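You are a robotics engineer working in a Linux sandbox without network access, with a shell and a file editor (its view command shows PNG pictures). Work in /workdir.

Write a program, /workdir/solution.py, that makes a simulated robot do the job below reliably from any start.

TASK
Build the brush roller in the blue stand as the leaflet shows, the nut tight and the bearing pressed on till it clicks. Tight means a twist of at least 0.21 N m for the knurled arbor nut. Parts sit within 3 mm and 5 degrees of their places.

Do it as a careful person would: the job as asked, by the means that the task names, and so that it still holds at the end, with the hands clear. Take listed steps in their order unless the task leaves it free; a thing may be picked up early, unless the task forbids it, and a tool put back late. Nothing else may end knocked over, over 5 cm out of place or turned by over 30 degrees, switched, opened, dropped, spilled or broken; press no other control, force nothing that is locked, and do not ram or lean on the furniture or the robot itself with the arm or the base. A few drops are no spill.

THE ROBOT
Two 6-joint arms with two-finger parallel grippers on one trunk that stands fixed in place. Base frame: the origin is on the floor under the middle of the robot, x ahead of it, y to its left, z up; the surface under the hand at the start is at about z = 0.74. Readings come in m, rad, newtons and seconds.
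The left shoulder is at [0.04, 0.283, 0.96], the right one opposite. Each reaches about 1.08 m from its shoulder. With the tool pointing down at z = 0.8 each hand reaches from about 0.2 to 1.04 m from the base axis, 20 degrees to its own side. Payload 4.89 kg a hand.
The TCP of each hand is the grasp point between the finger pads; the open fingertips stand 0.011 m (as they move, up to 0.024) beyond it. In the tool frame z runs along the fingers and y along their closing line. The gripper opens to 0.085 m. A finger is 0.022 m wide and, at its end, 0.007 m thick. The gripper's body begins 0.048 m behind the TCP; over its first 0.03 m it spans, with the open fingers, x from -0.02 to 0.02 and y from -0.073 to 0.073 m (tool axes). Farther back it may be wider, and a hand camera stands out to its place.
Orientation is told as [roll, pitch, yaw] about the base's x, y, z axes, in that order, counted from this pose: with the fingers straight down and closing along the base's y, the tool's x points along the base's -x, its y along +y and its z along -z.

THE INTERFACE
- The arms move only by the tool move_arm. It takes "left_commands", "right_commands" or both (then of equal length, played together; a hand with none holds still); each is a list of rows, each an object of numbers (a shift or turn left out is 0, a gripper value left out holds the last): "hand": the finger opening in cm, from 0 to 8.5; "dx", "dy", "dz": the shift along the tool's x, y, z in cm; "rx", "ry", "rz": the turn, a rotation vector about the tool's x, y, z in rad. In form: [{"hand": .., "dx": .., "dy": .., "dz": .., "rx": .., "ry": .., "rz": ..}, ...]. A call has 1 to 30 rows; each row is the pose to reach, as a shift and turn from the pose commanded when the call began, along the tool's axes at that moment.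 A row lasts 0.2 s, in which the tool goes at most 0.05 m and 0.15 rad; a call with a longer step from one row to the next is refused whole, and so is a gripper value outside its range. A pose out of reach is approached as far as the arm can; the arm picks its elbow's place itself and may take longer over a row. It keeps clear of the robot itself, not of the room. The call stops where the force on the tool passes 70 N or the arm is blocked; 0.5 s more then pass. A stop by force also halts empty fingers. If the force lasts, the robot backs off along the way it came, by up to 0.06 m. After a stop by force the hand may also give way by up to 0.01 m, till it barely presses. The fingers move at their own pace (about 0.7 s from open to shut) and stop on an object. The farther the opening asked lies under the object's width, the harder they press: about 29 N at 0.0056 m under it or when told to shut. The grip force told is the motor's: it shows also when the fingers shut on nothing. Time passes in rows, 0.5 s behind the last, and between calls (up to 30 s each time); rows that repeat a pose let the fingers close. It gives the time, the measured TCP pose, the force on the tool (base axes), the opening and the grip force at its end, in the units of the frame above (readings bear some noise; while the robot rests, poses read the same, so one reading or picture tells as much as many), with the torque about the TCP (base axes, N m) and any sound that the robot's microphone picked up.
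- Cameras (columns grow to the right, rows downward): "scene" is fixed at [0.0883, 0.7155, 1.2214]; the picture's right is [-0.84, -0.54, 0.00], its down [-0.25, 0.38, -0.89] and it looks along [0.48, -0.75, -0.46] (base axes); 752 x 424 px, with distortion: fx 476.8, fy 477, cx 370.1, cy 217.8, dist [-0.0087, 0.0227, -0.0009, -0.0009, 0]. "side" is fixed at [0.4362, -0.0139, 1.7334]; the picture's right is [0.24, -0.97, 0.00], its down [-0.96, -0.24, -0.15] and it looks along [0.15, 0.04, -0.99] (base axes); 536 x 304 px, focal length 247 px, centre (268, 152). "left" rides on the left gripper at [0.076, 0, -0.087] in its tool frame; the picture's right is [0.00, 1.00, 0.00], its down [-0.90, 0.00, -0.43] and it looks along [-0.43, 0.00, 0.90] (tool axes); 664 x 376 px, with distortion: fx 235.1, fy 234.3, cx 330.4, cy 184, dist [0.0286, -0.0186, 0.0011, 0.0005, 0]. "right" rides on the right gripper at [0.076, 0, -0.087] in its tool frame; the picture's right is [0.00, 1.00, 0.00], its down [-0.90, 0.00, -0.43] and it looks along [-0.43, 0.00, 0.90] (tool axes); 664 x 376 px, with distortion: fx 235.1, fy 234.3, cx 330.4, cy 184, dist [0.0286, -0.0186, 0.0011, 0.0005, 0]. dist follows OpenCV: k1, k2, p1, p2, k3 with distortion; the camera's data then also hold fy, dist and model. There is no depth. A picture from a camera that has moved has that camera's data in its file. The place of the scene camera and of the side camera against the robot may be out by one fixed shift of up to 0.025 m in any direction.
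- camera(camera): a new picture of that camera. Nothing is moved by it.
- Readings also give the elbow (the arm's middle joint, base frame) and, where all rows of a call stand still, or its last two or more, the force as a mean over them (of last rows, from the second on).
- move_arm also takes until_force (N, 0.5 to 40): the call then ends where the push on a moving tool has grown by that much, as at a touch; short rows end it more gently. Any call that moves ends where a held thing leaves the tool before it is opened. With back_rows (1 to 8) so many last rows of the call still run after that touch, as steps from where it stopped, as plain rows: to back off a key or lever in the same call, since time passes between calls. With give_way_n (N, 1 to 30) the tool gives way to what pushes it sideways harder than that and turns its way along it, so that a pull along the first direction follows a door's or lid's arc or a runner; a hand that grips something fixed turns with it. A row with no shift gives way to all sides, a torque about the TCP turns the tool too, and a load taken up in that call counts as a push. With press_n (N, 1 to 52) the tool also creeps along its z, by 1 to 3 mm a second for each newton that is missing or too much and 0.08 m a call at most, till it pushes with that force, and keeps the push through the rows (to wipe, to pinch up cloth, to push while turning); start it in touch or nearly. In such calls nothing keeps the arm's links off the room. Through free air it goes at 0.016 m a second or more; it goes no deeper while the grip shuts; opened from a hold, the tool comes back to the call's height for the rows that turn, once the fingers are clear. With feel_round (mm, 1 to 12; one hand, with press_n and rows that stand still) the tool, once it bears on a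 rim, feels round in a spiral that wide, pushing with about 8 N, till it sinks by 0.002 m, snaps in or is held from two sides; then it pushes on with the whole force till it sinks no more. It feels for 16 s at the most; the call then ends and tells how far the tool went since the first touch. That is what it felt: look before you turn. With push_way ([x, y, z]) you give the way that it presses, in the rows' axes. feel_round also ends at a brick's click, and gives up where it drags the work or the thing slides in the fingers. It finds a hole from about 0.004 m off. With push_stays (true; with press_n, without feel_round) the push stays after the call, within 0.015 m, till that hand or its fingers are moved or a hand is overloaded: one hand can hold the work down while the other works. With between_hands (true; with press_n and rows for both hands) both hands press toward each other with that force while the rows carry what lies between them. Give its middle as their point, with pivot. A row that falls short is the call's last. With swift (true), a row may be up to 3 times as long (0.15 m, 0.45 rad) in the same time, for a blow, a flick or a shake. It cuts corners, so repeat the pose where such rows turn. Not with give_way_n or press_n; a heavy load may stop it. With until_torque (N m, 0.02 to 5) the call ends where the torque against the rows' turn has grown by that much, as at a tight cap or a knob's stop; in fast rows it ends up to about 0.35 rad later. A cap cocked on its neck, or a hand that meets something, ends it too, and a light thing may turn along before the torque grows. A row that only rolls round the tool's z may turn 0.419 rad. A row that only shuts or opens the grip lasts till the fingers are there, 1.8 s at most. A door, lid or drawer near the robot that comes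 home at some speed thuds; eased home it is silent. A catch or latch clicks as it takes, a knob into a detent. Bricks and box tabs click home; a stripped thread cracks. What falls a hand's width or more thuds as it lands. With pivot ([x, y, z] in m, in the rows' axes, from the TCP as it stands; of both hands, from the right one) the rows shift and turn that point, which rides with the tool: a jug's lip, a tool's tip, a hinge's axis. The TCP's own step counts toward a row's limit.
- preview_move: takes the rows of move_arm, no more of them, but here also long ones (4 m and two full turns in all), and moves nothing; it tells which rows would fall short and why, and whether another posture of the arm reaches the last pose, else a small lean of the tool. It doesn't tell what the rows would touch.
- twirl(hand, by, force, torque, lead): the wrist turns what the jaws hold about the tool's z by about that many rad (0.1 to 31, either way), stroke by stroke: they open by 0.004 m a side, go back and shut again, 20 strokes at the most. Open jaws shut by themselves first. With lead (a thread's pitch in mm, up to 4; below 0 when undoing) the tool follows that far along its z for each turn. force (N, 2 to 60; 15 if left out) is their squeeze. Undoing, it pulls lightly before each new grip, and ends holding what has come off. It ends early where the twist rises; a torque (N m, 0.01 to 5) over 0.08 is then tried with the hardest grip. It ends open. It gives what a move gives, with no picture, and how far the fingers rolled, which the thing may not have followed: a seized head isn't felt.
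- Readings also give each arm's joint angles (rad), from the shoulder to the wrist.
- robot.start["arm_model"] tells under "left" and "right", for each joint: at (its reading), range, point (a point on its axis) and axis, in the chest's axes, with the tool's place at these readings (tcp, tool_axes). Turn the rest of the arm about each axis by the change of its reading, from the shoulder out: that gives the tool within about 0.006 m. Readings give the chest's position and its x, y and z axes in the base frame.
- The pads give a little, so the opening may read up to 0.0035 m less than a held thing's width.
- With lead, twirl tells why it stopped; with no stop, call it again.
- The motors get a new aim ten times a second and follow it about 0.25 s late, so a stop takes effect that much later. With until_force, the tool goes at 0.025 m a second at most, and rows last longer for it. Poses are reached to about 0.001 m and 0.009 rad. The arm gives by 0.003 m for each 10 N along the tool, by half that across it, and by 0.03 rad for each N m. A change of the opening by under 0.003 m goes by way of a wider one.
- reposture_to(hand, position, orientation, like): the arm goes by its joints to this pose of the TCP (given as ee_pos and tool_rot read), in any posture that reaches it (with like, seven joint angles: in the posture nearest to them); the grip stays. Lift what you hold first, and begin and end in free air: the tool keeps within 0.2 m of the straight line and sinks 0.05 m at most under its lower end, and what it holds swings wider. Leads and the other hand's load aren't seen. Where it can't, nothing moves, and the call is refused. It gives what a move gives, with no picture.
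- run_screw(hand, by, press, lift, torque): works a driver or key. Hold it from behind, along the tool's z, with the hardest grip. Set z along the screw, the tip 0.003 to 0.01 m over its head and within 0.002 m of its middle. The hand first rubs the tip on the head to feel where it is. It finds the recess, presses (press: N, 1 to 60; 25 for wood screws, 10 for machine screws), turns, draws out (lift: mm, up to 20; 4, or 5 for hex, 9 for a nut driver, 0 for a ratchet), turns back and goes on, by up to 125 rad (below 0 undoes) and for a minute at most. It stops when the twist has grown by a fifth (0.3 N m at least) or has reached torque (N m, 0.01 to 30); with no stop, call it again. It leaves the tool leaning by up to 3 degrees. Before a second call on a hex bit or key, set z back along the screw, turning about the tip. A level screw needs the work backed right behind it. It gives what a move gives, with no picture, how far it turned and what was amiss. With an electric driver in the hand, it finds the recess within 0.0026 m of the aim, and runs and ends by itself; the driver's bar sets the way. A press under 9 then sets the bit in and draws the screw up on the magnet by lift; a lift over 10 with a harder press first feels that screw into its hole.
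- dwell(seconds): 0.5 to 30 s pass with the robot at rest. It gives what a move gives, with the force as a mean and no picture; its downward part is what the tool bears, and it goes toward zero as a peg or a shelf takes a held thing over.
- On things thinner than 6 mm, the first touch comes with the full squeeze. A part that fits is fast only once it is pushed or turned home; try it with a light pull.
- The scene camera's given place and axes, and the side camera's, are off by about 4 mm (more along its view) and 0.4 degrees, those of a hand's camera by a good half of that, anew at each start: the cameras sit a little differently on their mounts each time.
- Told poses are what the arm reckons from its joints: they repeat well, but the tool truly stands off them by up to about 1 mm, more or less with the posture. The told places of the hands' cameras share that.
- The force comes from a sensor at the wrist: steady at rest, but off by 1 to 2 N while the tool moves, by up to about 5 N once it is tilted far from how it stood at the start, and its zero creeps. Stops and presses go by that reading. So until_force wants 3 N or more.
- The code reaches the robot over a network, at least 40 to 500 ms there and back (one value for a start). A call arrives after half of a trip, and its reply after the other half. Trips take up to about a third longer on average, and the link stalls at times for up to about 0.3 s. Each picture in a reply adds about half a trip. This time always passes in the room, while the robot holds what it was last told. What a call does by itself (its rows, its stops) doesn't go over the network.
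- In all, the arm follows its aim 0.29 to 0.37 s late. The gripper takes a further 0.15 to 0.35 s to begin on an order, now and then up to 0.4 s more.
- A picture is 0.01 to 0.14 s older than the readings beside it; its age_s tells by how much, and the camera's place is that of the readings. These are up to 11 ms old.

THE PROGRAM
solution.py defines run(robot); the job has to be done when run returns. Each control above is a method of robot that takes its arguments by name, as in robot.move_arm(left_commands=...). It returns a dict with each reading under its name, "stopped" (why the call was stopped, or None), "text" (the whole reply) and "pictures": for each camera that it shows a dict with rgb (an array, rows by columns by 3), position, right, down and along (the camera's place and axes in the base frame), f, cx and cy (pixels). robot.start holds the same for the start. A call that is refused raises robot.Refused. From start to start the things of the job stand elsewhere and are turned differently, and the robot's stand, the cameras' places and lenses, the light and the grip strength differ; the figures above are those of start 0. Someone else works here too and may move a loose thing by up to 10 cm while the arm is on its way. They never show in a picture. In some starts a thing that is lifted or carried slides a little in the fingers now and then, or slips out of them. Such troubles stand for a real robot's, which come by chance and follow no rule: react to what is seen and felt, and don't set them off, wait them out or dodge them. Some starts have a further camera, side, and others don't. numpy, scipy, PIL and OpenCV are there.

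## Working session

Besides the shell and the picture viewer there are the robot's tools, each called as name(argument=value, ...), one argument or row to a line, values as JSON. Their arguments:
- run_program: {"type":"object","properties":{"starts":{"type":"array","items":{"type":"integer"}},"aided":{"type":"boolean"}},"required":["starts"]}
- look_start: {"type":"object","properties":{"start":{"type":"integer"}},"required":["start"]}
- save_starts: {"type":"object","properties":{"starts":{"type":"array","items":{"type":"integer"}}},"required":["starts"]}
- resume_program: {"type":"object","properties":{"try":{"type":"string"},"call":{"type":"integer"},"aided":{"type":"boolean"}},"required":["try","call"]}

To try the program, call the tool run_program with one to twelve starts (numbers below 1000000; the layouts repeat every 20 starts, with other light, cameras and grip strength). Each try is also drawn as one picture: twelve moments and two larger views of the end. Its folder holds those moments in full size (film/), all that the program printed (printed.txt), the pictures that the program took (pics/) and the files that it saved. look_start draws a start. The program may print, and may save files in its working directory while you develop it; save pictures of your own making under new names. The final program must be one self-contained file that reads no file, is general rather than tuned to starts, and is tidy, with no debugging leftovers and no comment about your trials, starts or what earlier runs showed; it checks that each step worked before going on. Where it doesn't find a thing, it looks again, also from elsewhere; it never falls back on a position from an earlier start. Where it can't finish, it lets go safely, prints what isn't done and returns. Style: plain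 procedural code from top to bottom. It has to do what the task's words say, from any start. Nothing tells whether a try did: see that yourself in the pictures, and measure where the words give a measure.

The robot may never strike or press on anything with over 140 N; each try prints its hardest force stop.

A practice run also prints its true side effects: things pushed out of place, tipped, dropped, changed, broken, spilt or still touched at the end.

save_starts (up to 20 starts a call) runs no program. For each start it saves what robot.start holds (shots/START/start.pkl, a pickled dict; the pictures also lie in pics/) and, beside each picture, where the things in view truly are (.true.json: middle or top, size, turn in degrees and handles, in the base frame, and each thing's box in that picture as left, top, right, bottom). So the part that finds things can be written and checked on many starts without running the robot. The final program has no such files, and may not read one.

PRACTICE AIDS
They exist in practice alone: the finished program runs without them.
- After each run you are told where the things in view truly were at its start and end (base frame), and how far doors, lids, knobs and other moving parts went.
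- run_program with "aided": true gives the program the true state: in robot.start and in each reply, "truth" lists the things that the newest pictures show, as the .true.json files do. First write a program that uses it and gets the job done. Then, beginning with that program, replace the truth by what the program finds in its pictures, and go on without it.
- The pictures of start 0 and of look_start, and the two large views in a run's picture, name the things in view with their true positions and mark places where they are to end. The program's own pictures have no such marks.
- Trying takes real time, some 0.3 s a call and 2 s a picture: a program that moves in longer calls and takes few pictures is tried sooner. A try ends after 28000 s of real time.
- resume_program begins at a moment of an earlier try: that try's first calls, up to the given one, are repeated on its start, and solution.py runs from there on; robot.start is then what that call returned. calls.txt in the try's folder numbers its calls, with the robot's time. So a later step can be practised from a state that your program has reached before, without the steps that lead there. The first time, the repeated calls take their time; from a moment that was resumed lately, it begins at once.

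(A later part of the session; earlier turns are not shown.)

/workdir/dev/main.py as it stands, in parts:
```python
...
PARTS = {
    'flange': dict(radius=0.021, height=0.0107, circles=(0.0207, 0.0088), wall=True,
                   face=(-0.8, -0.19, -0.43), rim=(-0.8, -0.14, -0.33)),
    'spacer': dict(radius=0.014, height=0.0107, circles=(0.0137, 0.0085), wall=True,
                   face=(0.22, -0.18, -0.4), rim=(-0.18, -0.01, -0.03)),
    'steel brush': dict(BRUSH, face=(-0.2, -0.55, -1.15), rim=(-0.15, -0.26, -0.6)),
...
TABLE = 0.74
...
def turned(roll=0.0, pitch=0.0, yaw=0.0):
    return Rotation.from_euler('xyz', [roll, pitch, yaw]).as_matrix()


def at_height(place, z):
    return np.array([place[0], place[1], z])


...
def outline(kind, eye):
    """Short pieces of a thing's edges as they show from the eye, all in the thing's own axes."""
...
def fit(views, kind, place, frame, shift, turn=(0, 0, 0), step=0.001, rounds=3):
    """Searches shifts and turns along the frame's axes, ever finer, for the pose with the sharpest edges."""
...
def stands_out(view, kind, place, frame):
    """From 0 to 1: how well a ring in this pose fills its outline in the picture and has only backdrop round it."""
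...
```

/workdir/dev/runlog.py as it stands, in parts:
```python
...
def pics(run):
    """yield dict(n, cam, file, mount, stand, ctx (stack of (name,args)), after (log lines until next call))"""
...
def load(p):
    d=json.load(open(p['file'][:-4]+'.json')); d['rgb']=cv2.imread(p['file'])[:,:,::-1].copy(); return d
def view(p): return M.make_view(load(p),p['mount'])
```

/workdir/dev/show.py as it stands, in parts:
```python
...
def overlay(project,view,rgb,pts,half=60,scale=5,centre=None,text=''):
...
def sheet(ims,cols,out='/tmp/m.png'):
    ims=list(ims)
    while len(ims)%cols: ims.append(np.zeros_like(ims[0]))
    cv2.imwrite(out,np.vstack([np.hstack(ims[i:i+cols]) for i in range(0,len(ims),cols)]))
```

```bash
cd /workdir && for s in 64 72 77; do echo == $s; n=$(grep -n DROP runs/026_start$s/log.txt | tail -1 | cut -d: -f1); tail -n +$n runs/026_start$s/log.txt | grep -E 'DROP|odd_spots|find_askew|lay_flat|roomiest|TRUTH (knurled|ball)|grip_part|clear_yaw|fetch' | cut -c1-230 | head -50; done; echo; grep -hE 'DROP|find_askew|lay_flat ->|turn_over' runs/026_start{61,70,71,73,74,75,76,78}/log.txt | cut -c1-130
```

```text
== 64
 509.1        DROP nut holder [707.8 196.3 820. ] stand [650.4  -0.2 740. ] R[ 0.   0.  -0.1] holder [718.4 160.2 748. ]
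 517.9           TRUTH knurled arbor nut [0.708, 0.237, 0.757] yaw 180.0 tilt 90 [0.737, 0.776]
 517.9      fetch (nut)
 584.5        odd_spots (nut (. . . . . . . . . . . . . . . .)) -> ([710. 236. 752.] [ 870. -198.  752.] [736. 186. 752.] [606.   0. 752.] [738. 134. 752.] [674.  50. 752.])
 600.5          find_askew ((. . . .) nut) -> (1.608 [710.5 236.3 757.4] [-707.6  415.7  571.4])
 621.2          find_askew ((. . . .) nut) -> (2.834 [ 880.3 -198.6  748.1] [-969.4  187.4 -158.3])
 643.6          find_askew ((. . . .) nut) -> (1.501 [739.5 177.6 739.2] [-512.4 -235.4  825.8])
 669.3          find_askew ((. . . .) nut) -> (1.748 [605.4  10.4 749.8] [ 992.    39.9 -119.7])
 687.5          find_askew ((. . . .) nut) -> (1.375 [739.9 143.2 738.8] [-528.2  285.4  799.8])
 714.8          find_askew ((. . .) nut) -> (0.7724 [690.5  47.  744. ] [-539.1 -231.   809.9])
 714.8          lay_flat (nut [ 880.3 -198.6  748.1] [-969.4  187.4 -158.3])
 728.6            roomiest_grip (nut [ 880.3 -198.6  748.1]) -> ([ 870.6 -196.7  762.6] R[180.   34.4 168.7] 0.08619)
 753.0          lay_flat -> False
 817.1        odd_spots (nut (. . . . . . . . . . . . . . . .)) -> ([710. 236. 752.] [ 878. -200.  752.] [606.  -2. 752.] [736. 186. 752.] [674.  46. 752.] [738. 134. 752.])
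 833.4          find_askew ((. . . .) nut) -> (2.034 [708.3 236.9 756. ] [-556.4  453.7  696.1])
 854.0          find_askew ((. . . .) nut) -> (2.648 [ 889.1 -198.8  746.8] [-969.4  187.4 -158.3])
 876.0          find_askew ((. . . .) nut) -> (1.667 [605.4  10.4 749.8] [ 992.    39.9 -119.7])
 893.1          find_askew ((. . . .) nut) -> (1.49 [739.6 176.6 740.3] [-505.1 -170.5  846.1])
 919.5          find_askew ((. . .) nut) -> (0.759 [689.5  47.1 743.3] [-447.1 -260.9  855.6])
 934.2          find_askew ((. . . .) nut) -> (1.403 [738.9 143.4 738.6] [-471.8  272.7  838.4])
 934.2          lay_flat (nut [ 889.1 -198.8  746.8] [-969.4  187.4 -158.3])
 951.9            roomiest_grip (nut [ 889.1 -198.8  746.8]) -> ([ 879.4 -196.9  761.2] R[180.   34.4 169. ] 0.09057)
 975.7          lay_flat -> False
 975.7          lay_flat (nut [708.3 236.9 756. ] [-556.4  453.7  696.1])
 982.0            roomiest_grip (nut [708.3 236.9 756. ]) -> ([700.2 242.6 770.5] R[180.  -34.4 -35.4] 0.03494)
1007.2          lay_flat -> False
1013.5               TRUTH knurled arbor nut [0.707, 0.238, 0.756] yaw 144.0 tilt 90 [0.736, 0.776]
1077.3        odd_spots (nut (. . . . . . . . . . . . . . . .)) -> ([706. 236. 752.] [738. 134. 752.] [736. 186. 752.] [606.  -4. 752.] [674.  46. 752.] [688. -50. 752.])
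1093.7          find_askew ((. . . .) nut) -> (2.03 [704.  235.7 760.8] [ -1.6 646.2 763.1])
1111.5          find_askew ((. . . .) nut) -> (1.387 [738.9 143.4 737.7] [-471.8  272.7  838.4])
1127.2          find_askew ((. . . .) nut) -> (1.472 [739.2 178.2 739.2] [-464.2 -310.4  829.5])
1151.5          find_askew ((. . . .) nut) -> (1.748 [605.4  11.1 749.6] [996.   39.9 -79.9])
1177.5          find_askew ((. . .) nut) -> (0.7149 [689.5  47.1 745.2] [-447.1 -260.9  855.6])
1206.3          find_askew ((. . .) nut) -> (0.738 [689.8 -48.4 743.5] [-495.9  388.1  776.8])
1206.3          lay_flat (nut [704.  235.7 760.8] [ -1.6 646.2 763.1])
1220.5            roomiest_grip (nut [704.  235.7 760.8]) -> ([702.4 245.4 775.3] R[180.  -34.4 -81.1] 0.2337)
1244.5          lay_flat -> False
== 72
1219.7        DROP bearing plate [700.6 -46.7 890. ] stand [650.2 -49.6 740. ] R[0. 0. 0.] holder [717.3 110.1 748. ]
1228.7           TRUTH ball bearing [0.695, -0.047, 0.757] yaw 155.0 tilt 0 [0.752, 0.762]
1231.9      fetch (bearing)
1302.4        odd_spots (bearing (. . . . . . . . . . . . . . . .)) -> ([698. -48. 752.] [734. 134. 752.] [984. 118. 752.] [678.   4. 752.] [736.  82. 752.] [604. -48. 752.])
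1329.9          find_askew ((. . . .) bearing) -> (2.91 [694.6 -47.4 757.8] [-20.   34.6 999.2])
1367.6          find_askew ((. . . .) bearing) -> (1.701 [745.8 125.4 748.4] [990.5  70.6 117.7])
1402.5          find_askew ((. . . .) bearing) -> (1.354 [989.5 100.5 766.7] [  15.7  938.6 -344.6])
1447.4          find_askew ((. . .) bearing) -> (0.7383 [684.8   8.8 765.1] [  29.3  987.3 -155.9])
1466.4          find_askew ((. . . .) bearing) -> (1.737 [744.   98.  758.8] [999.2   0.   40. ])
1506.3          find_askew ((. . . .) bearing) -> (1.656 [605.2 -34.  749.5] [916.8   0.  399.3])
1506.3          lay_flat (bearing [694.6 -47.4 757.8] [-20.   34.6 999.2])
1538.5            roomiest_grip (bearing [694.6 -47.4 757.8]) -> ([701.3 -51.  773.7] R[180.   25.8 -28.4] 0.006016)
1562.6          lay_flat -> False
1567.5               TRUTH ball bearing [0.692, -0.045, 0.757] yaw 152.0 tilt 0 [0.752, 0.762]
1628.7        odd_spots (bearing (. . . . . . . . . . . . . . . .)) -> ([696. -46. 752.] [988. 120. 752.] [734. 134. 752.] [680.   4. 752.] [736.  82. 752.] [604. -44. 752.])
1651.0          find_askew ((. . . .) bearing) -> (2.45 [692.4 -44.7 757.7] [-79.9   0.  996.8])
1672.8          find_askew ((. . . .) bearing) -> (1.19 [1000.3  103.3  770.7] [  15.7  938.6 -344.6])
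1695.6          find_askew ((. . . .) bearing) -> (1.781 [726.2 134.1 764. ] [-39.7 979.3 198.6])
1727.7          find_askew ((. . .) bearing) -> (0.7518 [684.7   9.  765.1] [  29.3  987.3 -155.9])
1746.3          find_askew ((. . . .) bearing) -> (1.798 [744.7  98.  754.8] [999.2   0.   40. ])
1777.8          find_askew ((. . . .) bearing) -> (1.863 [606.  -41.3 741.4] [996.8   0.  -79.9])
1777.8          lay_flat (bearing [692.4 -44.7 757.7] [-79.9   0.  996.8])
1799.6            roomiest_grip (bearing [692.4 -44.7 757.7]) -> ([699.5 -47.6 773.6] R[180.   25.8 -22.5] 0.006926)
1820.9          lay_flat -> False
1888.5        odd_spots (bearing (. . . . . . . . . . . . . . . .)) -> ([696. -46. 752.] [990. 124. 752.] [734. 134. 752.] [676.   2. 752.] [736.  82. 752.] [604. -46. 752.])
1911.0          find_askew ((. . . .) bearing) -> (2.464 [692.3 -44.8 757.7] [-53.8 -14.9 998.4])
1933.9          find_askew ((. . .) bearing) -> (1.493 [1000.6  105.1  774.7] [  15.7  938.6 -344.6])
1953.2          find_askew ((. . . .) bearing) -> (1.689 [725.5 134.1 764. ] [-39.7 979.3 198.6])
1985.0          find_askew ((. . .) bearing) -> (0.7188 [685.    8.8 765.8] [  29.3  987.3 -155.9])
2005.0          find_askew ((. . . .) bearing) -> (1.683 [744.7  98.  755.5] [999.2   0.   40. ])
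2038.1          find_askew ((. . . .) bearing) -> (1.609 [604.8 -34.2 752.8] [916.2  39.1 398.9])
2038.1          lay_flat (bearing [692.3 -44.8 757.7] [-53.8 -14.9 998.4])
2058.8            roomiest_grip (bearing [692.3 -44.8 757.7]) -> ([699.4 -47.7 773.6] R[180.   25.8 -22.1] 0.006968)
2080.1          lay_flat -> False
== 77
 842.8        DROP nut plate [565.6 107.1 850. ] stand [600.3  49.7 740. ] R[0.  0.  0.2] holder [667.7 210.2 748. ]
 852.2           TRUTH knurled arbor nut [0.567, 0.118, 0.755] yaw -24.0 tilt 34 [0.736, 0.773]
 858.9      fetch (nut)
 883.2        grip_part (left nut[569.3 122.3 754. ]2.2)
 883.2          clear_yaw ([569.3 122.3 765.5] 0.047) -> (-1.599 0.0002937)
 887.4        grip_part -> False
 896.2        grip_part (left nut[568.7 122.3 754. ]1.7)
 896.2          clear_yaw ([568.7 122.3 765.5] 0.047) -> (-1.601 0.0002117)
 900.4        grip_part -> False
 908.8        grip_part (left nut[569. 122. 754.]1.8)
 908.8          clear_yaw ([569.  122.  765.5] 0.047) -> (-1.602 -0.0001434)
 913.2        grip_part -> False
 926.4          find_askew ((. . . .) nut) -> (4.88 [566.6 117.7 754.9] [ 34.1 568.5 822. ])
 926.4          lay_flat (nut [566.6 117.7 754.9] [ 34.1 568.5 822. ])
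 938.6            roomiest_grip (nut [566.6 117.7 754.9]) -> ([567.  127.7 770.2] R[180.   17.2  87.9] -0.0003378)
 967.7          lay_flat -> False
 974.5               TRUTH knurled arbor nut [0.576, 0.102, 0.759] yaw 40.0 tilt 180 [0.752, 0.766]
1024.9        odd_spots (nut (. . . . . . . . . . . . . . . .)) -> ([904. 268. 752.] [640.   0. 752.] [686. 186. 752.] [ 950. -194.  752.] [966. 270. 752.] [556.  54. 752.])
1041.9          find_askew ((. . . .) nut) -> (1.09 [915.4 247.4 768.9] [  22.4  962.5 -270.4])
1071.4          find_askew ((. . .) nut) -> (0.7189 [643.4   5.3 751.8] [ 992.8    0.  -119.7])
1087.9          find_askew ((. . . .) nut) -> (1.441 [689.6 191.6 739.5] [-508.7  369.6  777.6])
1111.5          find_askew ((. . . .) nut) -> (1.133 [ 939.7 -188.8  741. ] [-273.6 -156.   949.1])
1135.1          find_askew ((. . . .) nut) -> (1.146 [957.5 250.  767.4] [ -54.8  936.5 -346.2])
1164.0          find_askew ((. . . .) nut) -> (1.665 [555.4  50.  747.8] [ 992.8    0.  -119.7])
1253.3        odd_spots (nut (. . . . . . . . . . . . . . . .)) -> ([906. 268. 752.] [640.   0. 752.] [686. 186. 752.] [ 952. -194.  752.] [558.  52. 752.] [966. 270. 752.])
1269.4          find_askew ((. . . .) nut) -> (1.05 [916.1 249.5 774.5] [  19.3  951.3 -307.8])
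1298.2          find_askew ((. . .) nut) -> (0.6466 [642.7   7.3 741.6] [996.8   0.  -79.9])
1319.3          find_askew ((. . . .) nut) -> (1.451 [689.5 191.4 739.5] [-484.8  401.5  777. ])
1348.9          find_askew ((. . . .) nut) -> (1.105 [ 946.8 -188.2  742.2] [-206.7 -198.5  958.1])
1382.0          find_askew ((. . . .) nut) -> (1.763 [555.4  59.3 747.6] [996.8   0.  -79.9])
1408.3          find_askew ((. . . .) nut) -> (1.19 [956.7 250.3 767.2] [ -58.5  949.2 -309.2])
1510.2        odd_spots (nut (. . . . . . . . . . . . . . . .)) -> ([906. 270. 752.] [640.   0. 752.] [688. 186. 752.] [ 954. -194.  752.] [968. 270. 752.] [586.  98. 752.])
1530.8          find_askew ((. . . .) nut) -> (1.038 [917.2 248.9 771.2] [  19.3  951.3 -307.8])
1566.4          find_askew ((. . .) nut) -> (0.6998 [639.8   1.8 745.4] [-483.1  351.   802.1])
1587.5          find_askew ((. . . .) nut) -> (1.437 [689.5 191.6 740.3] [-489.2  348.9  799.3])
1613.8          find_askew ((. . . .) nut) -> (0.7347 [ 958.  -178.8  773.3] [-32.5 998.7 -39.1])
1636.9          find_askew ((. . . .) nut) -> (1.155 [958.8 251.2 769.2] [ -19.3  951.3 -307.8])
1663.6          find_askew ((. . .) nut) -> (4.507 [575.9 101.6 759.8] [ 14.   54.  998.4])
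1663.6          lay_flat (nut [575.9 101.6 759.8] [ 14.   54.  998.4])
1676.9            roomiest_grip (nut [575.9 101.6 759.8]) -> ([571.4 104.3 776.6] R[-180.    17.2  149.4] 0.00615)
1721.3          lay_flat -> True
1722.8             TRUTH knurled arbor nut [0.47, 0.449, 0.747] yaw 84.0 tilt 180 [0.74, 0.754]
1725.2        grip_part (left nut[469.7 449.3 754. ]1.1)
1725.2          clear_yaw ([469.7 449.3 765.5] 0.047) -> (0.004963 1)
1736.6        grip_part -> True
1736.6      fetch -> left
1739.8               TRUTH knurled arbor nut [0.648, 0.051, 0.971] yaw 81.0 tilt 180 [0.964, 0.978]
1752.5             TRUTH knurled arbor nut [0.601, 0.05, 0.911] yaw 78.0 tilt 180 [0.904, 0.918]
1796.4           TRUTH knurled arbor nut [0.5, -0.002, 1.078] yaw 46.0 tilt 89 [1.056, 1.101]
1819.6      fetch (nut)

 170.1      DROP steel brush plate [587.7 145.2 830. ] stand [649.2 100.7 740. ] R[0.  0.  0.2] holder [717.1 260.3 748. ]
 242.7      DROP spacer plate [599.3 148.2 830. ] stand [649.2 100.7 740. ] R[0.  0.  0.2] holder [717.1 260.3 748. ]
 324.6      DROP brass brush plate [692.9 165.4 830. ] stand [649.9  99.2 740. ] R[0.  0.  0.2] holder [717.1 260.3 748. ]
 432.7        find_askew ((. . . .) spacer) -> (5.656 [581.2 148.  745.7] [-40.    0.  999.2])
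 495.5        lay_flat -> True
 521.3      DROP spacer plate [664.2 160.7 830. ] stand [649.2 100.7 740. ] R[0.  0.  0.2] holder [717.1 260.3 748. ]
 626.3        find_askew ((. . . .) spacer) -> (5.177 [663.3 159.8 757.8] [ 39.8  39.1 998.4])
 691.6        lay_flat -> True
 827.5        DROP nut holder [741.4 235.2 820. ] stand [649.9  99.2 740. ] R[0.  0.  0.2] holder [717.1 260.3 748. ]
1042.2        DROP bearing plate [633.2  28.1 830. ] stand [649.2 100.7 740. ] R[0.  0.  0.2] holder [717.1 260.3 748. ]
 197.8      DROP spacer holder [737.1  81.8 820. ] stand [650.4 -51.1 740. ] R[0.  0.  0.1] holder [717.7 110.2 748. ]
 287.2      DROP brass brush plate [ 616.4 -110.2  830. ] stand [650.4 -51.1 740. ] R[0.  0.  0.1] holder [717.7 110.2 748. ]
 417.4        find_askew ((. . . .) spacer) -> (3.012 [736.9  81.5 750.4] [ 79.9 -39.9 996. ])
 482.7        lay_flat -> True
 507.9      DROP spacer plate [594.7 -92.1 830. ] stand [650.  -49.8 740. ] R[0.  0.  0.1] holder [717.7 110.2 748. ]
 614.4      DROP flange plate [586.  -52.4 850. ] stand [650.4 -51.1 740. ] R[0.  0.  0.1] holder [717.7 110.2 748. ]
 196.1      DROP spacer plate [548.1  28.6 830. ] stand [599.4   1.  740. ] R[ 0.  0. -0.] holder [667.7 160.7 748. ]
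 358.8        find_askew ((. . . .) spacer) -> (3.369 [466.1  -8.4 756.4] [-275.7  954.   118.2])
 424.3        lay_flat -> True
 484.0      DROP nylon brush holder [666.6 175.1 820. ] stand [599.2   0.3 740. ] R[ 0.  0. -0.] holder [667.7 160.7 748. ]
 588.6        DROP nut plate [543.9   3.9 850. ] stand [599.2   0.3 740. ] R[ 0.  0. -0.] holder [667.7 160.7 748. ]
 137.1      DROP flange plate [698.5  58.7 830. ] stand [649.9  99.6 740. ] R[0.  0.  0.3] holder [718.8 259.8 748. ]
 501.6        find_askew ((. . .) flange) -> (2.461 [698.2  58.1 759.5] [ 28.5 107.7 993.8])
 519.2        find_askew ((. . . .) flange) -> (1.352 [697.7 242.2 759. ] [840.9 -39.7 539.8])
 540.2        find_askew ((. . .) flange) -> (0.5574 [688.3 144.9 749.6] [-588.5 -183.   787.5])
 558.6        find_askew ((. . . .) flange) -> (0.08021 [666.5 177.6 751.9] [-363.5  551.1  751.1])
 587.1        find_askew ((. . .) flange) -> (2.135 [696.   59.3 759.9] [ 421.5 -117.1  899.2])
 603.5        find_askew ((. . .) flange) -> (0.8768 [703.4 100.2 753.9] [ 986.4  -39.8 -159.3])
 668.0        lay_flat -> True
 694.2      DROP flange plate [707.8 109.1 850. ] stand [649.9  99.6 740. ] R[0.  0.  0.3] holder [718.8 259.8 748. ]
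1010.0        DROP bearing holder [718.  222.7 820. ] stand [649.9  99.6 740. ] R[0.  0.  0.3] holder [718.8 259.8 748. ]
 129.3      DROP flange holder [689.7 253.4 820. ] stand [649.7  99.  740. ] R[ 0.   0.  -0.3] holder [718.  258.8 748. ]
 213.8      DROP steel brush plate [636.3 176.7 830. ] stand [649.7  99.  740. ] R[ 0.   0.  -0.3] holder [718.  258.8 748. ]
 288.7      DROP spacer holder [713.6 269.6 820. ] stand [649.7  99.  740. ] R[ 0.   0.  -0.3] holder [718.  258.8 748. ]
 400.9      DROP spacer plate [674.6  32.1 830. ] stand [649.7  99.  740. ] R[ 0.   0.  -0.3] holder [718.  258.8 748. ]
 515.4      DROP flange plate [595.6 156.5 830. ] stand [649.7  99.  740. ] R[ 0.   0.  -0.3] holder [718.  258.8 748. ]
 756.5        DROP bearing holder [748.6 243.9 820. ] stand [650.7  99.6 740. ] R[ 0.   0.  -0.3] holder [718.  258.8 748. ]
 848.1          find_askew ((. . . .) bearing) -> (2.392 [709.8 194.4 765.8] [ 148.2  976.3 -157.8])
 875.4          find_askew ((. . .) bearing) -> (0.776 [684.  157.4 767.1] [  29.3  987.3 -155.9])
 895.2          find_askew ((. . . .) bearing) -> (1.709 [696.9 244.2 753.9] [795.  -39.9 605.3])
 921.5          find_askew ((. . . .) bearing) -> (2.327 [607.4 110.2 770.2] [986.4 -39.8 159.3])
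 946.6          find_askew ((. . . .) bearing) -> (1.954 [744.  248.  749.4] [996.8   0.  -79.9])
 980.7          find_askew ((. . .) bearing) -> (0.9063 [684.9  40.8 760. ] [-27.4 980.5 194.4])
1045.4          lay_flat -> True
1102.7    turn_over (left bearing)
 119.8      DROP flange holder [695.2 187.6 820. ] stand [599.1  50.1 740. ] R[0.  0.  0.4] holder [667. 210. 748.]
 181.4      DROP steel brush plate [538.8  75.  830. ] stand [599.1  50.1 740. ] R[0.  0.  0.4] holder [667. 210. 748.]
 284.8      DROP brass brush holder [715.  210.2 820. ] stand [599.8  50.3 740. ] R[0.  0.  0.4] holder [667. 210. 748.]
 454.6        DROP nut holder [691.9 232.1 820. ] stand [599.8  50.3 740. ] R[0.  0.  0.4] holder [667. 210. 748.]
 244.6      DROP brass brush plate [702.2  -4.7 890. ] stand [649.8   0.6 740. ] R[0.  0.  0.1] holder [718.1 160.7 748. ]
 375.0      DROP nylon brush holder [725.  141.9 820. ] stand [649.5   0.  740. ] R[0.  0.  0.1] holder [718.1 160.7 748. ]
 481.1      DROP flange plate [676.4 -68.4 830. ] stand [649.8   0.6 740. ] R[0.  0.  0.1] holder [718.1 160.7 748. ]
 559.2        DROP nut plate [658.5  68.4 850. ] stand [649.5   0.  740. ] R[0.  0.  0.1] holder [718.1 160.7 748. ]
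 852.9        DROP bearing plate [656.2  62.7 870. ] stand [649.5   0.  740. ] R[0.  0.  0.1] holder [718.1 160.7 748. ]
 955.3          find_askew ((. . . .) bearing) -> (4.931 [673.2  72.2 753.2] [ 19.1 445.7 895. ])
1029.7          lay_flat -> True
1088.9    turn_over (left bearing)
 184.7      DROP spacer holder [645.3 281.5 820. ] stand [600.7 100.2 740. ] R[0.  0.  0.1] holder [669.1 260.2 748. ]
 253.6      DROP brass brush holder [661.1 216.1 820. ] stand [600.1  99.8 740. ] R[0.  0.  0.1] holder [669.1 260.2 748. ]
 381.7        find_askew ((. . . .) spacer) -> (3.589 [645.3 281.9 749.7] [ -5.8  88.7 996. ])
 444.2        lay_flat -> True
 537.4      DROP flange holder [711.4 255.7 820. ] stand [600.7 100.2 740. ] R[0.  0.  0.1] holder [669.1 260.2 748. ]
```

```bash
cd /workdir && awk '$1>=1736 && $1<=1835' runs/026_start77/log.txt | cut -c1-230
```

```text
1736.6          #751 move_ l [469.5 449.8 985.2] [-0.1  0.   0.3] F [-0.9  0.  -0.9] Tz -0.05 w 32.8 21.9  
1736.6        grip_part -> True
1736.6      fetch -> left
1736.6      thread_on (left nut 0.916)
1736.6        line_up (left nut)
1739.8          #752 move_ l [646.1  50.5 989.4] [-0.1  0.1  0.3] F [-1.1 -0.6 -0.7] Tz -0.01 w 32.4 21.7  
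1739.8          #753 PIC left
1739.8               TRUTH knurled arbor nut [0.648, 0.051, 0.971] yaw 81.0 tilt 180 [0.964, 0.978]
1739.8          fit ((.) tip) -> ([599.8  50.1 758. ] R[0. 0. 0.] 4.958)
1739.8          fit ((.) nut) -> ([647.   50.8 977.8] R[-0.1  0.1  0.3] 4.173)
1739.8          fit ((.) nut) -> ([648.   50.8 976.5] R[-0.1 -2.2  0.3] 4.28)
1742.3          #754 move_ l [599.6  50.3 970.3] [-0.1  0.1  0.3] F [-0.6 -0.4 -1.3] Tz -0.04 w 32.4 21.4  
1742.3        line_up -> [599.8  50.1 940. ]
1742.3        lower_onto (left nut [599.8  50.1 940. ] 0.916)
1746.5          #755 move_ l [600.1  50.  940.5] [-0.1  0.1  0.3] F [-1.1 -0.3 -0.8] Tz -0.02 w 32.4 21.6 {'until_force': 4} 
1746.5        lower_onto -> True
1748.9        #756 move_ l [599.6  49.7 940.3] [-0.1  0.1 -0.2] F [-1.3 -0.5  0.1] Tz -0.02 w 44.8 0.1  
1748.9      thread_on -> True
1748.9      shows_on_arbor (left nut 0.916)
1750.3        #757 move_ l [599.6  49.8 985.2] [-0.1  0.  -0.2] F [-0.5 -0.2 -0.5] Tz -0.03 w 44.8 0.0  
1752.5        #758 move_ l [569.8  50.4 984.7] [-0.1  0.1 -0.2] F [-1.   0.  -0.3] Tz -0.02 w 84.8 0.1  
1752.5        #759 PIC left
1752.5             TRUTH knurled arbor nut [0.601, 0.05, 0.911] yaw 78.0 tilt 180 [0.904, 0.918]
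1752.5        fit ((.) tip) -> ([600.6  50.1 758. ] R[0. 0. 0.] 4.428)
1752.5        fit ((.) nut) -> ([600.1  50.2 930.8] R[0. 0. 0.] 2.758)
1752.5        fit ((.) nut) -> ([600.1  50.2 943. ] R[0. 0. 0.] 1.982)
1752.5      shows_on_arbor -> True
1752.5    put_on -> left
1752.5    screw_nut (left 0.9038)
1755.1      #760 move_ l [600.4  50.3 984.7] [ 0.3 -0.1 -0.2] F [-1.4 -0.3 -0.2] Tz -0.02 w 44.8 0.1  
1756.5      #761 move_ l [600.3  50.3 984.7] [ 0.3 -0.1 -0.2] F [-1.5 -0.5  0.1] Tz -0.02 w 44.8 0.1  
1758.7      #762 move_ l [600.7  49.8 984.5] [ -0.1   0.  115.2] F [-1.3 -0.1 -0.2] Tz -0.02 w 44.8 0.1  
1760.3      #763 move_ l [600.5  49.7 942.3] [ -0.1   0.  115.1] F [-1.  -0.9  0.4] Tz -0.03 w 44.8 0.1  
1763.0      #764 move_ l [600.4  49.7 942.3] [ -0.1   0.  115.1] F [-1.3 -0.5  0.3] Tz -0.01 w 14.4 21.3  
1763.0    screw_nut -> False
1764.8    #765 move_ l [600.4  49.7 942.3] [ -0.1   0.  115.1] F [-1.  -0.6  0.2] Tz -0.02 w 49.6 0.2  
1764.8    pull_off (left nut 0.9038)
1766.2      #766 move_ l [600.6  49.8 985. ] [ -0.2   0.  115.1] F [-1.1 -0.4  0.2] Tz -0.01 w 49.6 0.2  
1768.4      #767 move_ l [600.8  49.9 985.4] [ 0.1 -0.2  0.1] F [-1.3 -0.4 -0.1] Tz -0.02 w 49.6 0.0  
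1770.5      #768 move_ l [600.9  49.9 985.3] [-0.1  0.1 -0.1] F [-1.2 -0.6 -0.3] Tz -0.01 w 44.8 0.0  
1774.5      #769 move_ l [600.7  49.9 929.4] [-0.1  0.1 -0.1] F [-1.2 -0.6  0.2] Tz -0.03 w 44.8 0.1 {'until_force': 6} 
1776.9      #770 move_ l [600.7  49.9 929.6] [ 0.   0.1 -0.1] F [-1.2 -0.6 -0.2] Tz -0.02 w 32.0 21.2  
1783.7      #771 move_ l [600.7  49.9 984.9] [-0.1  0.1 -0.1] F [-0.6 -0.7 -0.8] Tz -0.01 w 32.0 21.5 {'until_force': 5} 
1783.7      bare_spot () -> [470. 450. 740.]
1783.7    pull_off -> True
1783.7    turn_over (left nut)
1787.0      #772 move_ l [ 449.9  449.9 1061. ] [-0.1  0.1 -0.1] F [-0.5 -0.2 -1.1] Tz -0.03 w 32.0 21.6  
1791.8      #773 move_ l [ 487.3   13.  1079.7] [-89.9 -45.   45.1] F [-3.5 -1.7 -0.9] Tz 0.44 w 32.0 21.2  
1796.4      #774 move_ r [ 556.7  -56.7 1079.7] [89.7 45.2 44.7] F [0.2 3.  1.5] Tz 0.3 w 47.2 0.1  
1796.4      #775 PIC right
1796.4           TRUTH nylon wheel brush [0.601, 0.05, 0.883] yaw -41.0 tilt 0 [0.872, 0.893]
1796.4           TRUTH knurled arbor nut [0.5, -0.002, 1.078] yaw 46.0 tilt 89 [1.056, 1.101]
1796.4      fit ((.) nut) -> ([ 494.7    3.7 1079.5] R[-89.9 -45.   45.1] 4.154)
1798.3      #776 move_ r [ 535.   -36.2 1079.8] [89.9 45.1 44.8] F [0.7 3.3 1.3] Tz 0.37 w 47.2 0.0  
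1801.1      #777 move_ r [ 513.6  -14.8 1079.5] [89.9 45.1 44.8] F [0.4 3.6 1.4] Tz 0.38 w 47.2 0.1 {'until_force': 5} 
1803.8      #778 move_ r [ 513.6  -15.2 1079.2] [89.8 45.1 44.8] F [-0.2  3.   1.2] Tz 0.39 w 32.0 21.4  
1805.6      #779 move_ l [ 487.5   13.3 1079.8] [-89.8 -45.   45.1] F [-3.5 -1.5 -0.3] Tz 0.41 w 47.6 0.0  
1808.0      #780 move_ l [ 452.2   48.9 1079.7] [-89.9 -45.   45.1] F [-3.5 -1.5 -0.3] Tz 0.42 w 47.6 0.1  
1812.6      #781 move_ l [ 450.2  449.7 1060.3] [-0.1  0.  -0.1] F [-0.3 -0.2 -0.2] Tz -0.04 w 47.6 0.0  
1815.6      #782 move_ r [ 481.2 -243.  1068.2] [33.6 28.7  8.6] F [0.2 2.6 1.3] Tz 0.19 w 0.0 16.6  heard: thud | stopped in row 12 (right hand): the held thing left the tool; the commanded pose is now the measured one
1815.6      lay_aside (right nut ([ 0.   0.  11.5] R[180.   0. 180.]))
1815.6        bare_spot () -> [ 470. -450.  740.]
1815.6        set_down (right)
1817.4          #783 move_ r [ 481.9 -240.1 1068.6] [34.3 29.   9. ] F [0.1 2.5 2. ] Tz 0.2 w 14.0 0.2  heard: thud
1819.6          #784 move_ r [ 481.9 -240.1 1068.6] [34.3 29.   9. ] F [0.1 2.1 2.3] Tz 0.16 w 85.2 0.1  
1819.6    put_on (nut 0.916 0.9038)
1819.6      fetch (nut)
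1820.8        #785 move_ r [ 482.  -240.1 1068.5] [38.3 23.7 17.6] F [0.3 2.3 1.3] Tz 0.19 w 85.2 0.0  
1823.2        #786 move_ r [ 484.1 -448.2  984.9] [0.2 0.3 0. ] F [-0.3  0.5  2. ] Tz 0.03 w 85.2 0.0  
1823.2        #787 PIC right
1823.2             TRUTH knurled arbor nut [0.255, -0.54, 0.016] yaw -76.0 tilt 90 [-0.006, 0.039]
1823.2        take_in () -> (bearing[ 554.3 -347.7  750. ]0.1)
1823.2        survey (((0.5 -0.22 1.06 0) (0.74 -0.2 1.06 0.2) (0.5 0.28 1.06 0) (0.74 0.28 1.06 0.2)))
1826.9          #788 move_ r [ 499.8 -219.4 1059.7] [0.1 0.3 0. ] F [-0.4  0.   2.3] Tz 0.02 w 85.2 0.1  
1826.9          #789 PIC right
1829.9          #790 move_ r [ 740.3 -199.2 1059. ] [  0.  -11.3   0. ] F [-0.4 -0.6  2.4] Tz 0.04 w 85.2 0.0  
1829.9          #791 PIC right
1833.4          #792 move_ r [ 450.4 -449.7 1059.5] [ 0.1 -0.2  0.2] F [ 0.2 -0.1  2.5] Tz 0.02 w 85.2 0.1  
```

```bash
cd /workdir && awk '$1>=1506 && $1<=1563' runs/026_start72/log.txt | cut -c1-250; echo; awk '$1>=1799 && $1<=1821' runs/026_start72/log.txt | cut -c1-250; echo; awk '$1>=926 && $1<=968' runs/026_start77/log.txt | cut -c1-250
```

```text
1506.3            #720 move_ l [623.4  21.8 984.6] [ 0.  -0.1 -0.1] F [ 0.2 -1.  -0.4] Tz -0.01 w 85.3 0.1  
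1506.3            #721 PIC left
1506.3          survey -> (. . . .)
1506.3          find_askew ((. . . .) bearing) -> (1.656 [605.2 -34.  749.5] [916.8   0.  399.3])
1506.3          lay_flat (bearing [694.6 -47.4 757.8] [-20.   34.6 999.2])
1535.3            #722 move_ l [ 450.   449.5 1060.3] [-0.1 -0.1 -0.1] F [ 0.1 -0.7 -0.5] Tz -0.02 w 85.3 0.0  
1538.5            #723 move_ r [694.7 -47.8 984.7] [0.  0.  0.1] F [ 1.1 -0.3  0.3] Tz -0.02 w 44.3 0.0  
1538.5            roomiest_grip (bearing [694.6 -47.4 757.8]) -> ([701.3 -51.  773.7] R[180.   25.8 -28.4] 0.006016)
1540.8            #724 move_ r [695.3 -47.6 985.5] [  0.   -0.1 151.5] F [1.2 0.  0.3] Tz -0.01 w 44.3 0.1  
1542.7            #725 move_ r [791.5 -99.7 986. ] [ -0.2 -25.7 151.7] F [1.8 0.9 0.6] Tz 0.07 w 44.3 0.1  
1548.3            #726 move_ r [746.3 -75.2 879.5] [ -0.1 -25.8 151.7] F [ 2.1  0.7 -0.2] Tz 0.09 w 44.3 0.1 {'until_force': 5} 
1553.9            #727 move_ r [706.3 -53.  782. ] [ -0.1 -25.7 151.7] F [ 2.9  1.2 -0.1] Tz 0.1 w 44.0 0.0 {'until_force': 5} stopped in row 25 (right hand): the force on the tool changed by as much as was asked; the commanded pose now lies on the r
1555.2            #728 move_ r [707.6 -54.1 785.2] [ -0.1 -25.7 151.7] F [2.  0.9 0.3] Tz 0.08 w 44.3 0.1  
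1557.0            #729 move_ r [708.4 -54.2 786.3] [ -0.2 -25.7 151.7] F [3.4 0.6 2.3] Tz 0.07 w 0.0 10.5  
1562.6            #730 move_ r [790.3 -99.4 985.1] [ -0.2 -25.7 151.7] F [2.2 0.3 0.4] Tz 0.05 w 44.0 0.1  
1562.6          lay_flat -> False
1562.6        survey (((0.5 -0.22 1.06 0) (0.74 -0.2 1.06 0.2) (0.5 0.28 1.06 0) (0.74 0.28 1.06 0.2)))

1799.6            #824 move_ r [693.  -44.3 985.1] [0.2 0.1 0.1] F [ 2.  -0.1  0.1] Tz -0.04 w 44.3 0.0  
1799.6            roomiest_grip (bearing [692.4 -44.7 757.7]) -> ([699.5 -47.6 773.6] R[180.   25.8 -22.5] 0.006926)
1802.0            #825 move_ r [693.2 -44.5 985.3] [  0.   -0.1 157.5] F [ 2.1 -0.3  0.5] Tz -0.02 w 44.3 0.0  
1803.7            #826 move_ r [788.5 -84.9 985.1] [ -0.1 -24.  157.5] F [2.4 0.2 0.8] Tz 0.05 w 44.3 0.0  
1809.3            #827 move_ r [742.7 -66.  879.4] [  0.  -25.1 157.5] F [2.6 0.3 0.3] Tz 0.05 w 44.3 0.1 {'until_force': 5} 
1814.6            #828 move_ r [704.5 -49.4 786.1] [ -0.2 -25.6 157.7] F [3.2 0.3 0. ] Tz 0.05 w 44.3 0.1 {'until_force': 5} stopped in row 23 (right hand): the force on the tool changed by as much as was asked; the commanded pose now lies on the row
1815.9            #829 move_ r [705.5 -50.2 789.4] [ -0.1 -25.6 157.6] F [2.5 0.5 0.8] Tz 0.05 w 44.3 0.0  
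1820.9            #830 move_ r [786.7 -84.  970.2] [  0.1 -25.8 157.5] F [ 2.5 -0.3  0.8] Tz 0.01 w 44.3 0.0  
1820.9          lay_flat -> False
1820.9        survey (((0.5 -0.22 1.06 0) (0.74 -0.2 1.06 0.2) (0.5 0.28 1.06 0) (0.74 0.28 1.06 0.2)))

 926.4            #449 move_ l [589.1 192.1 985.3] [ 0.1 -0.1  0. ] F [-0.7  0.   0.1] Tz 0.01 w 85.2 0.0  
 926.4            #450 PIC left
 926.4          survey -> (. . . .)
 926.4          find_askew ((. . . .) nut) -> (4.88 [566.6 117.7 754.9] [ 34.1 568.5 822. ])
 926.4          lay_flat (nut [566.6 117.7 754.9] [ 34.1 568.5 822. ])
 938.6            #451 move_ l [566.5 118.  985. ] [-0.1  0.   0. ] F [-0.5  0.3  0. ] Tz -0.02 w 45.2 0.0  
 938.6            roomiest_grip (nut [566.6 117.7 754.9]) -> ([567.  127.7 770.2] R[180.   17.2  87.9] -0.0003378)
 940.6            #452 move_ l [566.7 117.8 985.3] [ -0.2  -0.1 -92.1] F [-0.3 -0.2  0.2] Tz -0.02 w 45.2 0.1  
 942.4            #453 move_ l [569.  193.6 985.3] [  0.1 -17.2 -92.2] F [-1.6 -0.1  0.2] Tz 0.03 w 45.2 0.0  
 948.0            #454 move_ l [568.4 160.3 877.9] [  0.  -17.2 -92.1] F [-0.6 -0.2  0. ] Tz -0.02 w 45.2 0.0 {'until_force': 5} 
 953.8            #455 move_ l [567.3 127.4 770.4] [  0.1 -17.2 -92.2] F [-1.2 -0.7  0. ] Tz 0.01 w 45.2 0.0 {'until_force': 5} 
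 955.6            #456 move_ l [566.8 127.8 770.9] [  0.3 -17.2 -92.2] F [ 0.2 -0.4  2.3] Tz 0.01 w 32.8 22.1  
 961.2            #457 move_ l [568.6 161.2 877. ] [  0.2 -17.2 -92.2] F [-0.8  0.  -1.1] Tz -0.01 w 32.8 21.6 {'until_force': 12} 
 965.6            #458 move_ l [569.6 185.5 955.5] [  0.1 -17.2 -92.2] F [-0.9 -0.1 -0.5] Tz 0.0 w 0.0 17.8 {'until_force': 12} heard: thud | stopped in row 19 (left hand): the held thing left the tool; the commanded pose is now the measured one
 967.7            #459 move_ l [568.7 192.9 984.8] [  0.2 -17.2 -92.2] F [-1.5  0.1 -0.3] Tz 0.0 w 44.8 0.0  
 967.7          lay_flat -> False
 967.7        survey (((0.62 -0.38 1 0) (0.76 -0.05 1 0.2) (0.52 -0.03 1 0) (0.52 0.15 1 0) (0.78 0.15 1 0.2) (0.66 0.44 1 0)))
```

```bash
cd /workdir && cat > dev/t_nutrim.py <<'E'
import sys; sys.path.insert(0,'/workdir/dev')
from runlog import *; from show import *; from main import *
np.set_printoptions(precision=1,suppress=True,linewidth=200)
def closeviews(run,t0):
    L=open(f'/workdir/runs/{run}/log.txt').read().split('\n'); P={p['n']:p for p in pics(run)}
    i=next(i for i,l in enumerate(L) if 'find_askew' in l and abs(float(l.split()[0])-t0)<0.1)
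    return [P[int(re.search(r'#(\d+)',l)[1])] for l in L[:i] if ' PIC ' in l][-4:]
ims=[]
for run,t0,kind,spot in (('026_start64',600.5,'nut',(.710,.236)),('026_start64',833.4,'nut',(.710,.236)),('026_start64',1093.7,'nut',(.706,.236)),('026_start74',848.1,'bearing',(.710,.194))):
    ps=closeviews(run,t0); views=[view(p) for p in ps]
    half, rough = PARTS[kind]['height'] / 2, []
    for tilt, count, step in ((0.0, 1, 0.0), (0.4, 6, np.pi / 3), (0.8, 10, np.pi / 5), (np.pi / 2, 8, np.pi / 8)):
        for frame in (turned(pitch=tilt, yaw=k * step) for k in range(count)):
            place = at_height(spot, TABLE + 0.017) + half * frame[:, 2]
            rough.append(fit(views, kind, place, frame, (0.012, 0.012, 0.012), step=0.002, rounds=1))
    print(run,t0); res=[]
    for place, frame, s0 in sorted(rough, key=lambda pose: -pose[2])[:6]+rough[-8:]:
        place, frame, s = fit(views, kind, place, frame, (0.002, 0.002, 0.002), (0.24, 0.24, 0), 0.002, 2)
        print('  %.2f %.2f'%(s0,s),(place-half*frame[:,2])*1000,frame[:,2],np.array([stands_out(v,kind,place,frame) for v in views])); res.append((s,place,frame))
    s,p,f=max(res,key=lambda r:r[0])
    for q,v in zip(ps,views): ims.append(overlay(project,v,load(q)['rgb'],p+outline(kind,f.T@(v['eye']-p))@f.T,half=24,scale=7))
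sheet(ims,4)
E
python3 dev/t_nutrim.py
```

```text
026_start64 600.5
  3.29 3.75 [709.6 239.5 763.6] [-0.   1.   0.2] [0.2 0.3 0.2 0.1]
  2.93 2.98 [711.3 236.1 757.4] [-0.8  0.4  0.5] [0.3 0.3 0.1 0.7]
  2.89 3.54 [705.2 241.8 752.7] [-0.1  1.   0.2] [0.2 0.2 0.2 0.1]
  2.87 3.01 [702.5 243.9 756.7] [-0.7  0.7 -0.2] [0.2 0.2 0.1 0.1]
  2.84 2.88 [704.6 231.5 759.7] [-0.1  0.7  0.7] [0.3 0.3 0.5 0.7]
  2.81 2.91 [711.1 243.1 756.1] [-0.8 -0.5  0.4] [0.6 0.3 0.2 0.1]
  2.72 2.94 [702.1 240.6 750.1] [ 1.  -0.1 -0.2] [0.3 0.3 0.1 0.1]
  2.62 2.71 [702.1 234.2 772.1] [0.9 0.4 0. ] [0.3 0.2 0.1 0.1]
  2.66 2.74 [705.9 235.5 760.4] [0.6 0.8 0.1] [0.4 0.3 0.1 0.1]
  2.79 3.58 [708.8 237.  759.7] [0. 1. 0.] [0.4 0.5 0.2 0.1]
  3.29 3.75 [709.6 239.5 763.6] [-0.   1.   0.2] [0.2 0.3 0.2 0.1]
  2.89 3.54 [705.2 241.8 752.7] [-0.1  1.   0.2] [0.2 0.2 0.2 0.1]
  2.87 3.01 [702.5 243.9 756.7] [-0.7  0.7 -0.2] [0.2 0.2 0.1 0.1]
  2.54 2.99 [699.7 238.6 743.8] [-1.   0.  -0.1] [0.3 0.2 0.1 0.1]
026_start64 833.4
  3.37 3.84 [707.6 239.5 761.6] [-0.   1.   0.2] [0.2 0.3 0.1 0.1]
  2.99 3.04 [708.5 236.  756.7] [-0.6  0.5  0.7] [0.5 0.3 0.8 0.8]
  2.95 2.97 [702.2 244.7 754.5] [-0.7  0.7 -0.3] [0.1 0.3 0.1 0.1]
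  2.94 3.69 [705.2 241.8 751.4] [-0.1  1.   0.2] [0.1 0.2 0.1 0.1]
  2.90 3.11 [699.4 238.3 744.2] [ 1.  -0.   0.1] [0.2 0.2 0.1 0.2]
  2.87 3.81 [707.  241.5 752.7] [0.  1.  0.2] [0.2 0.3 0.2 0.1]
  2.90 3.11 [699.4 238.3 744.2] [ 1.  -0.   0.1] [0.2 0.2 0.1 0.2]
  2.71 2.79 [702.7 231.1 757.7] [0.9 0.3 0. ] [0.2 0.2 0.1 0.1]
  2.65 2.94 [705.  236.9 759.1] [0.4 0.9 0.1] [0.3 0.4 0.1 0.1]
  2.87 3.81 [707.  241.5 752.7] [0.  1.  0.2] [0.2 0.3 0.2 0.1]
  3.37 3.84 [707.6 239.5 761.6] [-0.   1.   0.2] [0.2 0.3 0.1 0.1]
  2.94 3.69 [705.2 241.8 751.4] [-0.1  1.   0.2] [0.1 0.2 0.1 0.1]
  2.95 2.97 [702.2 244.7 754.5] [-0.7  0.7 -0.3] [0.1 0.3 0.1 0.1]
  2.64 3.00 [697.9 239.4 759.2] [-1.   0.  -0.1] [0.2 0.2 0.1 0.1]
026_start64 1093.7
  3.52 3.95 [706.6 237.3 759.9] [ 0.6  0.8 -0. ] [0.2 0.2 0.3 0.3]
  3.20 3.75 [704.8 238.2 755.3] [ 0.6  0.8 -0. ] [0.2 0.2 0.3 0.3]
  3.03 3.19 [706.  238.7 760.4] [-0.7  0.4  0.5] [0.5 0.1 0.3 0.9]
  3.01 3.19 [709.6 240.7 767.6] [-0.8  0.   0.5] [0.4 0.1 0.3 0.8]
  3.01 3.09 [703.8 235.2 761.3] [0.  0.7 0.8] [0.5 0.8 0.5 0.9]
  2.99 3.14 [706.1 246.5 757.8] [-0.5 -0.6  0.7] [0.3 0.8 0.2 0.7]
  2.71 2.91 [702.5 240.9 754.5] [0.9 0.4 0.1] [0.2 0.2 0.2 0.2]
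  2.93 3.14 [702.2 240.6 757.3] [ 0.8  0.6 -0. ] [0.2 0.2 0.2 0.3]
  3.52 3.95 [706.6 237.3 759.9] [ 0.6  0.8 -0. ] [0.2 0.2 0.3 0.3]
  3.20 3.75 [704.8 238.2 755.3] [ 0.6  0.8 -0. ] [0.2 0.2 0.3 0.3]
  2.89 3.17 [706.1 242.8 769.4] [ 0.1  1.  -0.2] [0.1 0.1 0.3 0.2]
  2.71 3.05 [704.4 244.5 773. ] [-0.1  1.  -0.2] [0.1 0.1 0.3 0.2]
  2.83 3.02 [702.8 244.2 767. ] [-0.8  0.6  0. ] [0.2 0.1 0.3 0.2]
  2.80 3.05 [701.3 239.8 759.4] [-0.8  0.6  0.2] [0.2 0.1 0.2 0.2]
026_start74 848.1
  4.17 4.61 [711.2 196.2 774. ] [ 0.2  1.  -0.2] [0.5 0.4 0.4 0.6]
  4.05 4.70 [709.3 194.5 764.5] [ 0.1  1.  -0.2] [0.5 0.5 0.5 0.6]
  3.75 3.84 [712.4 191.5 768.3] [0.2 0.8 0.6] [0.5 0.4 0.5 0.4]
  3.73 3.84 [707.5 200.5 767.4] [-0.2 -0.8  0.6] [0.3 0.4 0.5 0.4]
  3.66 3.80 [709.  198.2 764.7] [-0.7 -0.5  0.5] [0.4 0.4 0.5 0.4]
  3.59 3.83 [712.5 191.3 767.6] [0.1 0.7 0.7] [0.5 0.4 0.5 0.4]
  3.33 3.59 [704.1 196.6 768.4] [ 1.  -0.1  0.1] [0.4 0.3 0.3 0.3]
  3.44 3.80 [708.4 197.2 761.8] [0.7 0.7 0.2] [0.6 0.5 0.4 0.5]
  3.56 4.10 [709.6 195.8 764.6] [0.4 0.9 0.1] [0.6 0.6 0.5 0.5]
  4.05 4.70 [709.3 194.5 764.5] [ 0.1  1.  -0.2] [0.5 0.5 0.5 0.6]
  4.17 4.61 [711.2 196.2 774. ] [ 0.2  1.  -0.2] [0.5 0.4 0.4 0.6]
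  3.40 4.32 [709.8 195.  768.3] [-0.   1.  -0.1] [0.5 0.5 0.5 0.6]
  3.23 3.33 [707.  203.4 758.4] [-0.6  0.8  0.1] [0.4 0.3 0.2 0.2]
  3.33 3.57 [704.3 196.4 769.6] [-1.   0.1 -0.1] [0.4 0.3 0.3 0.3]
```

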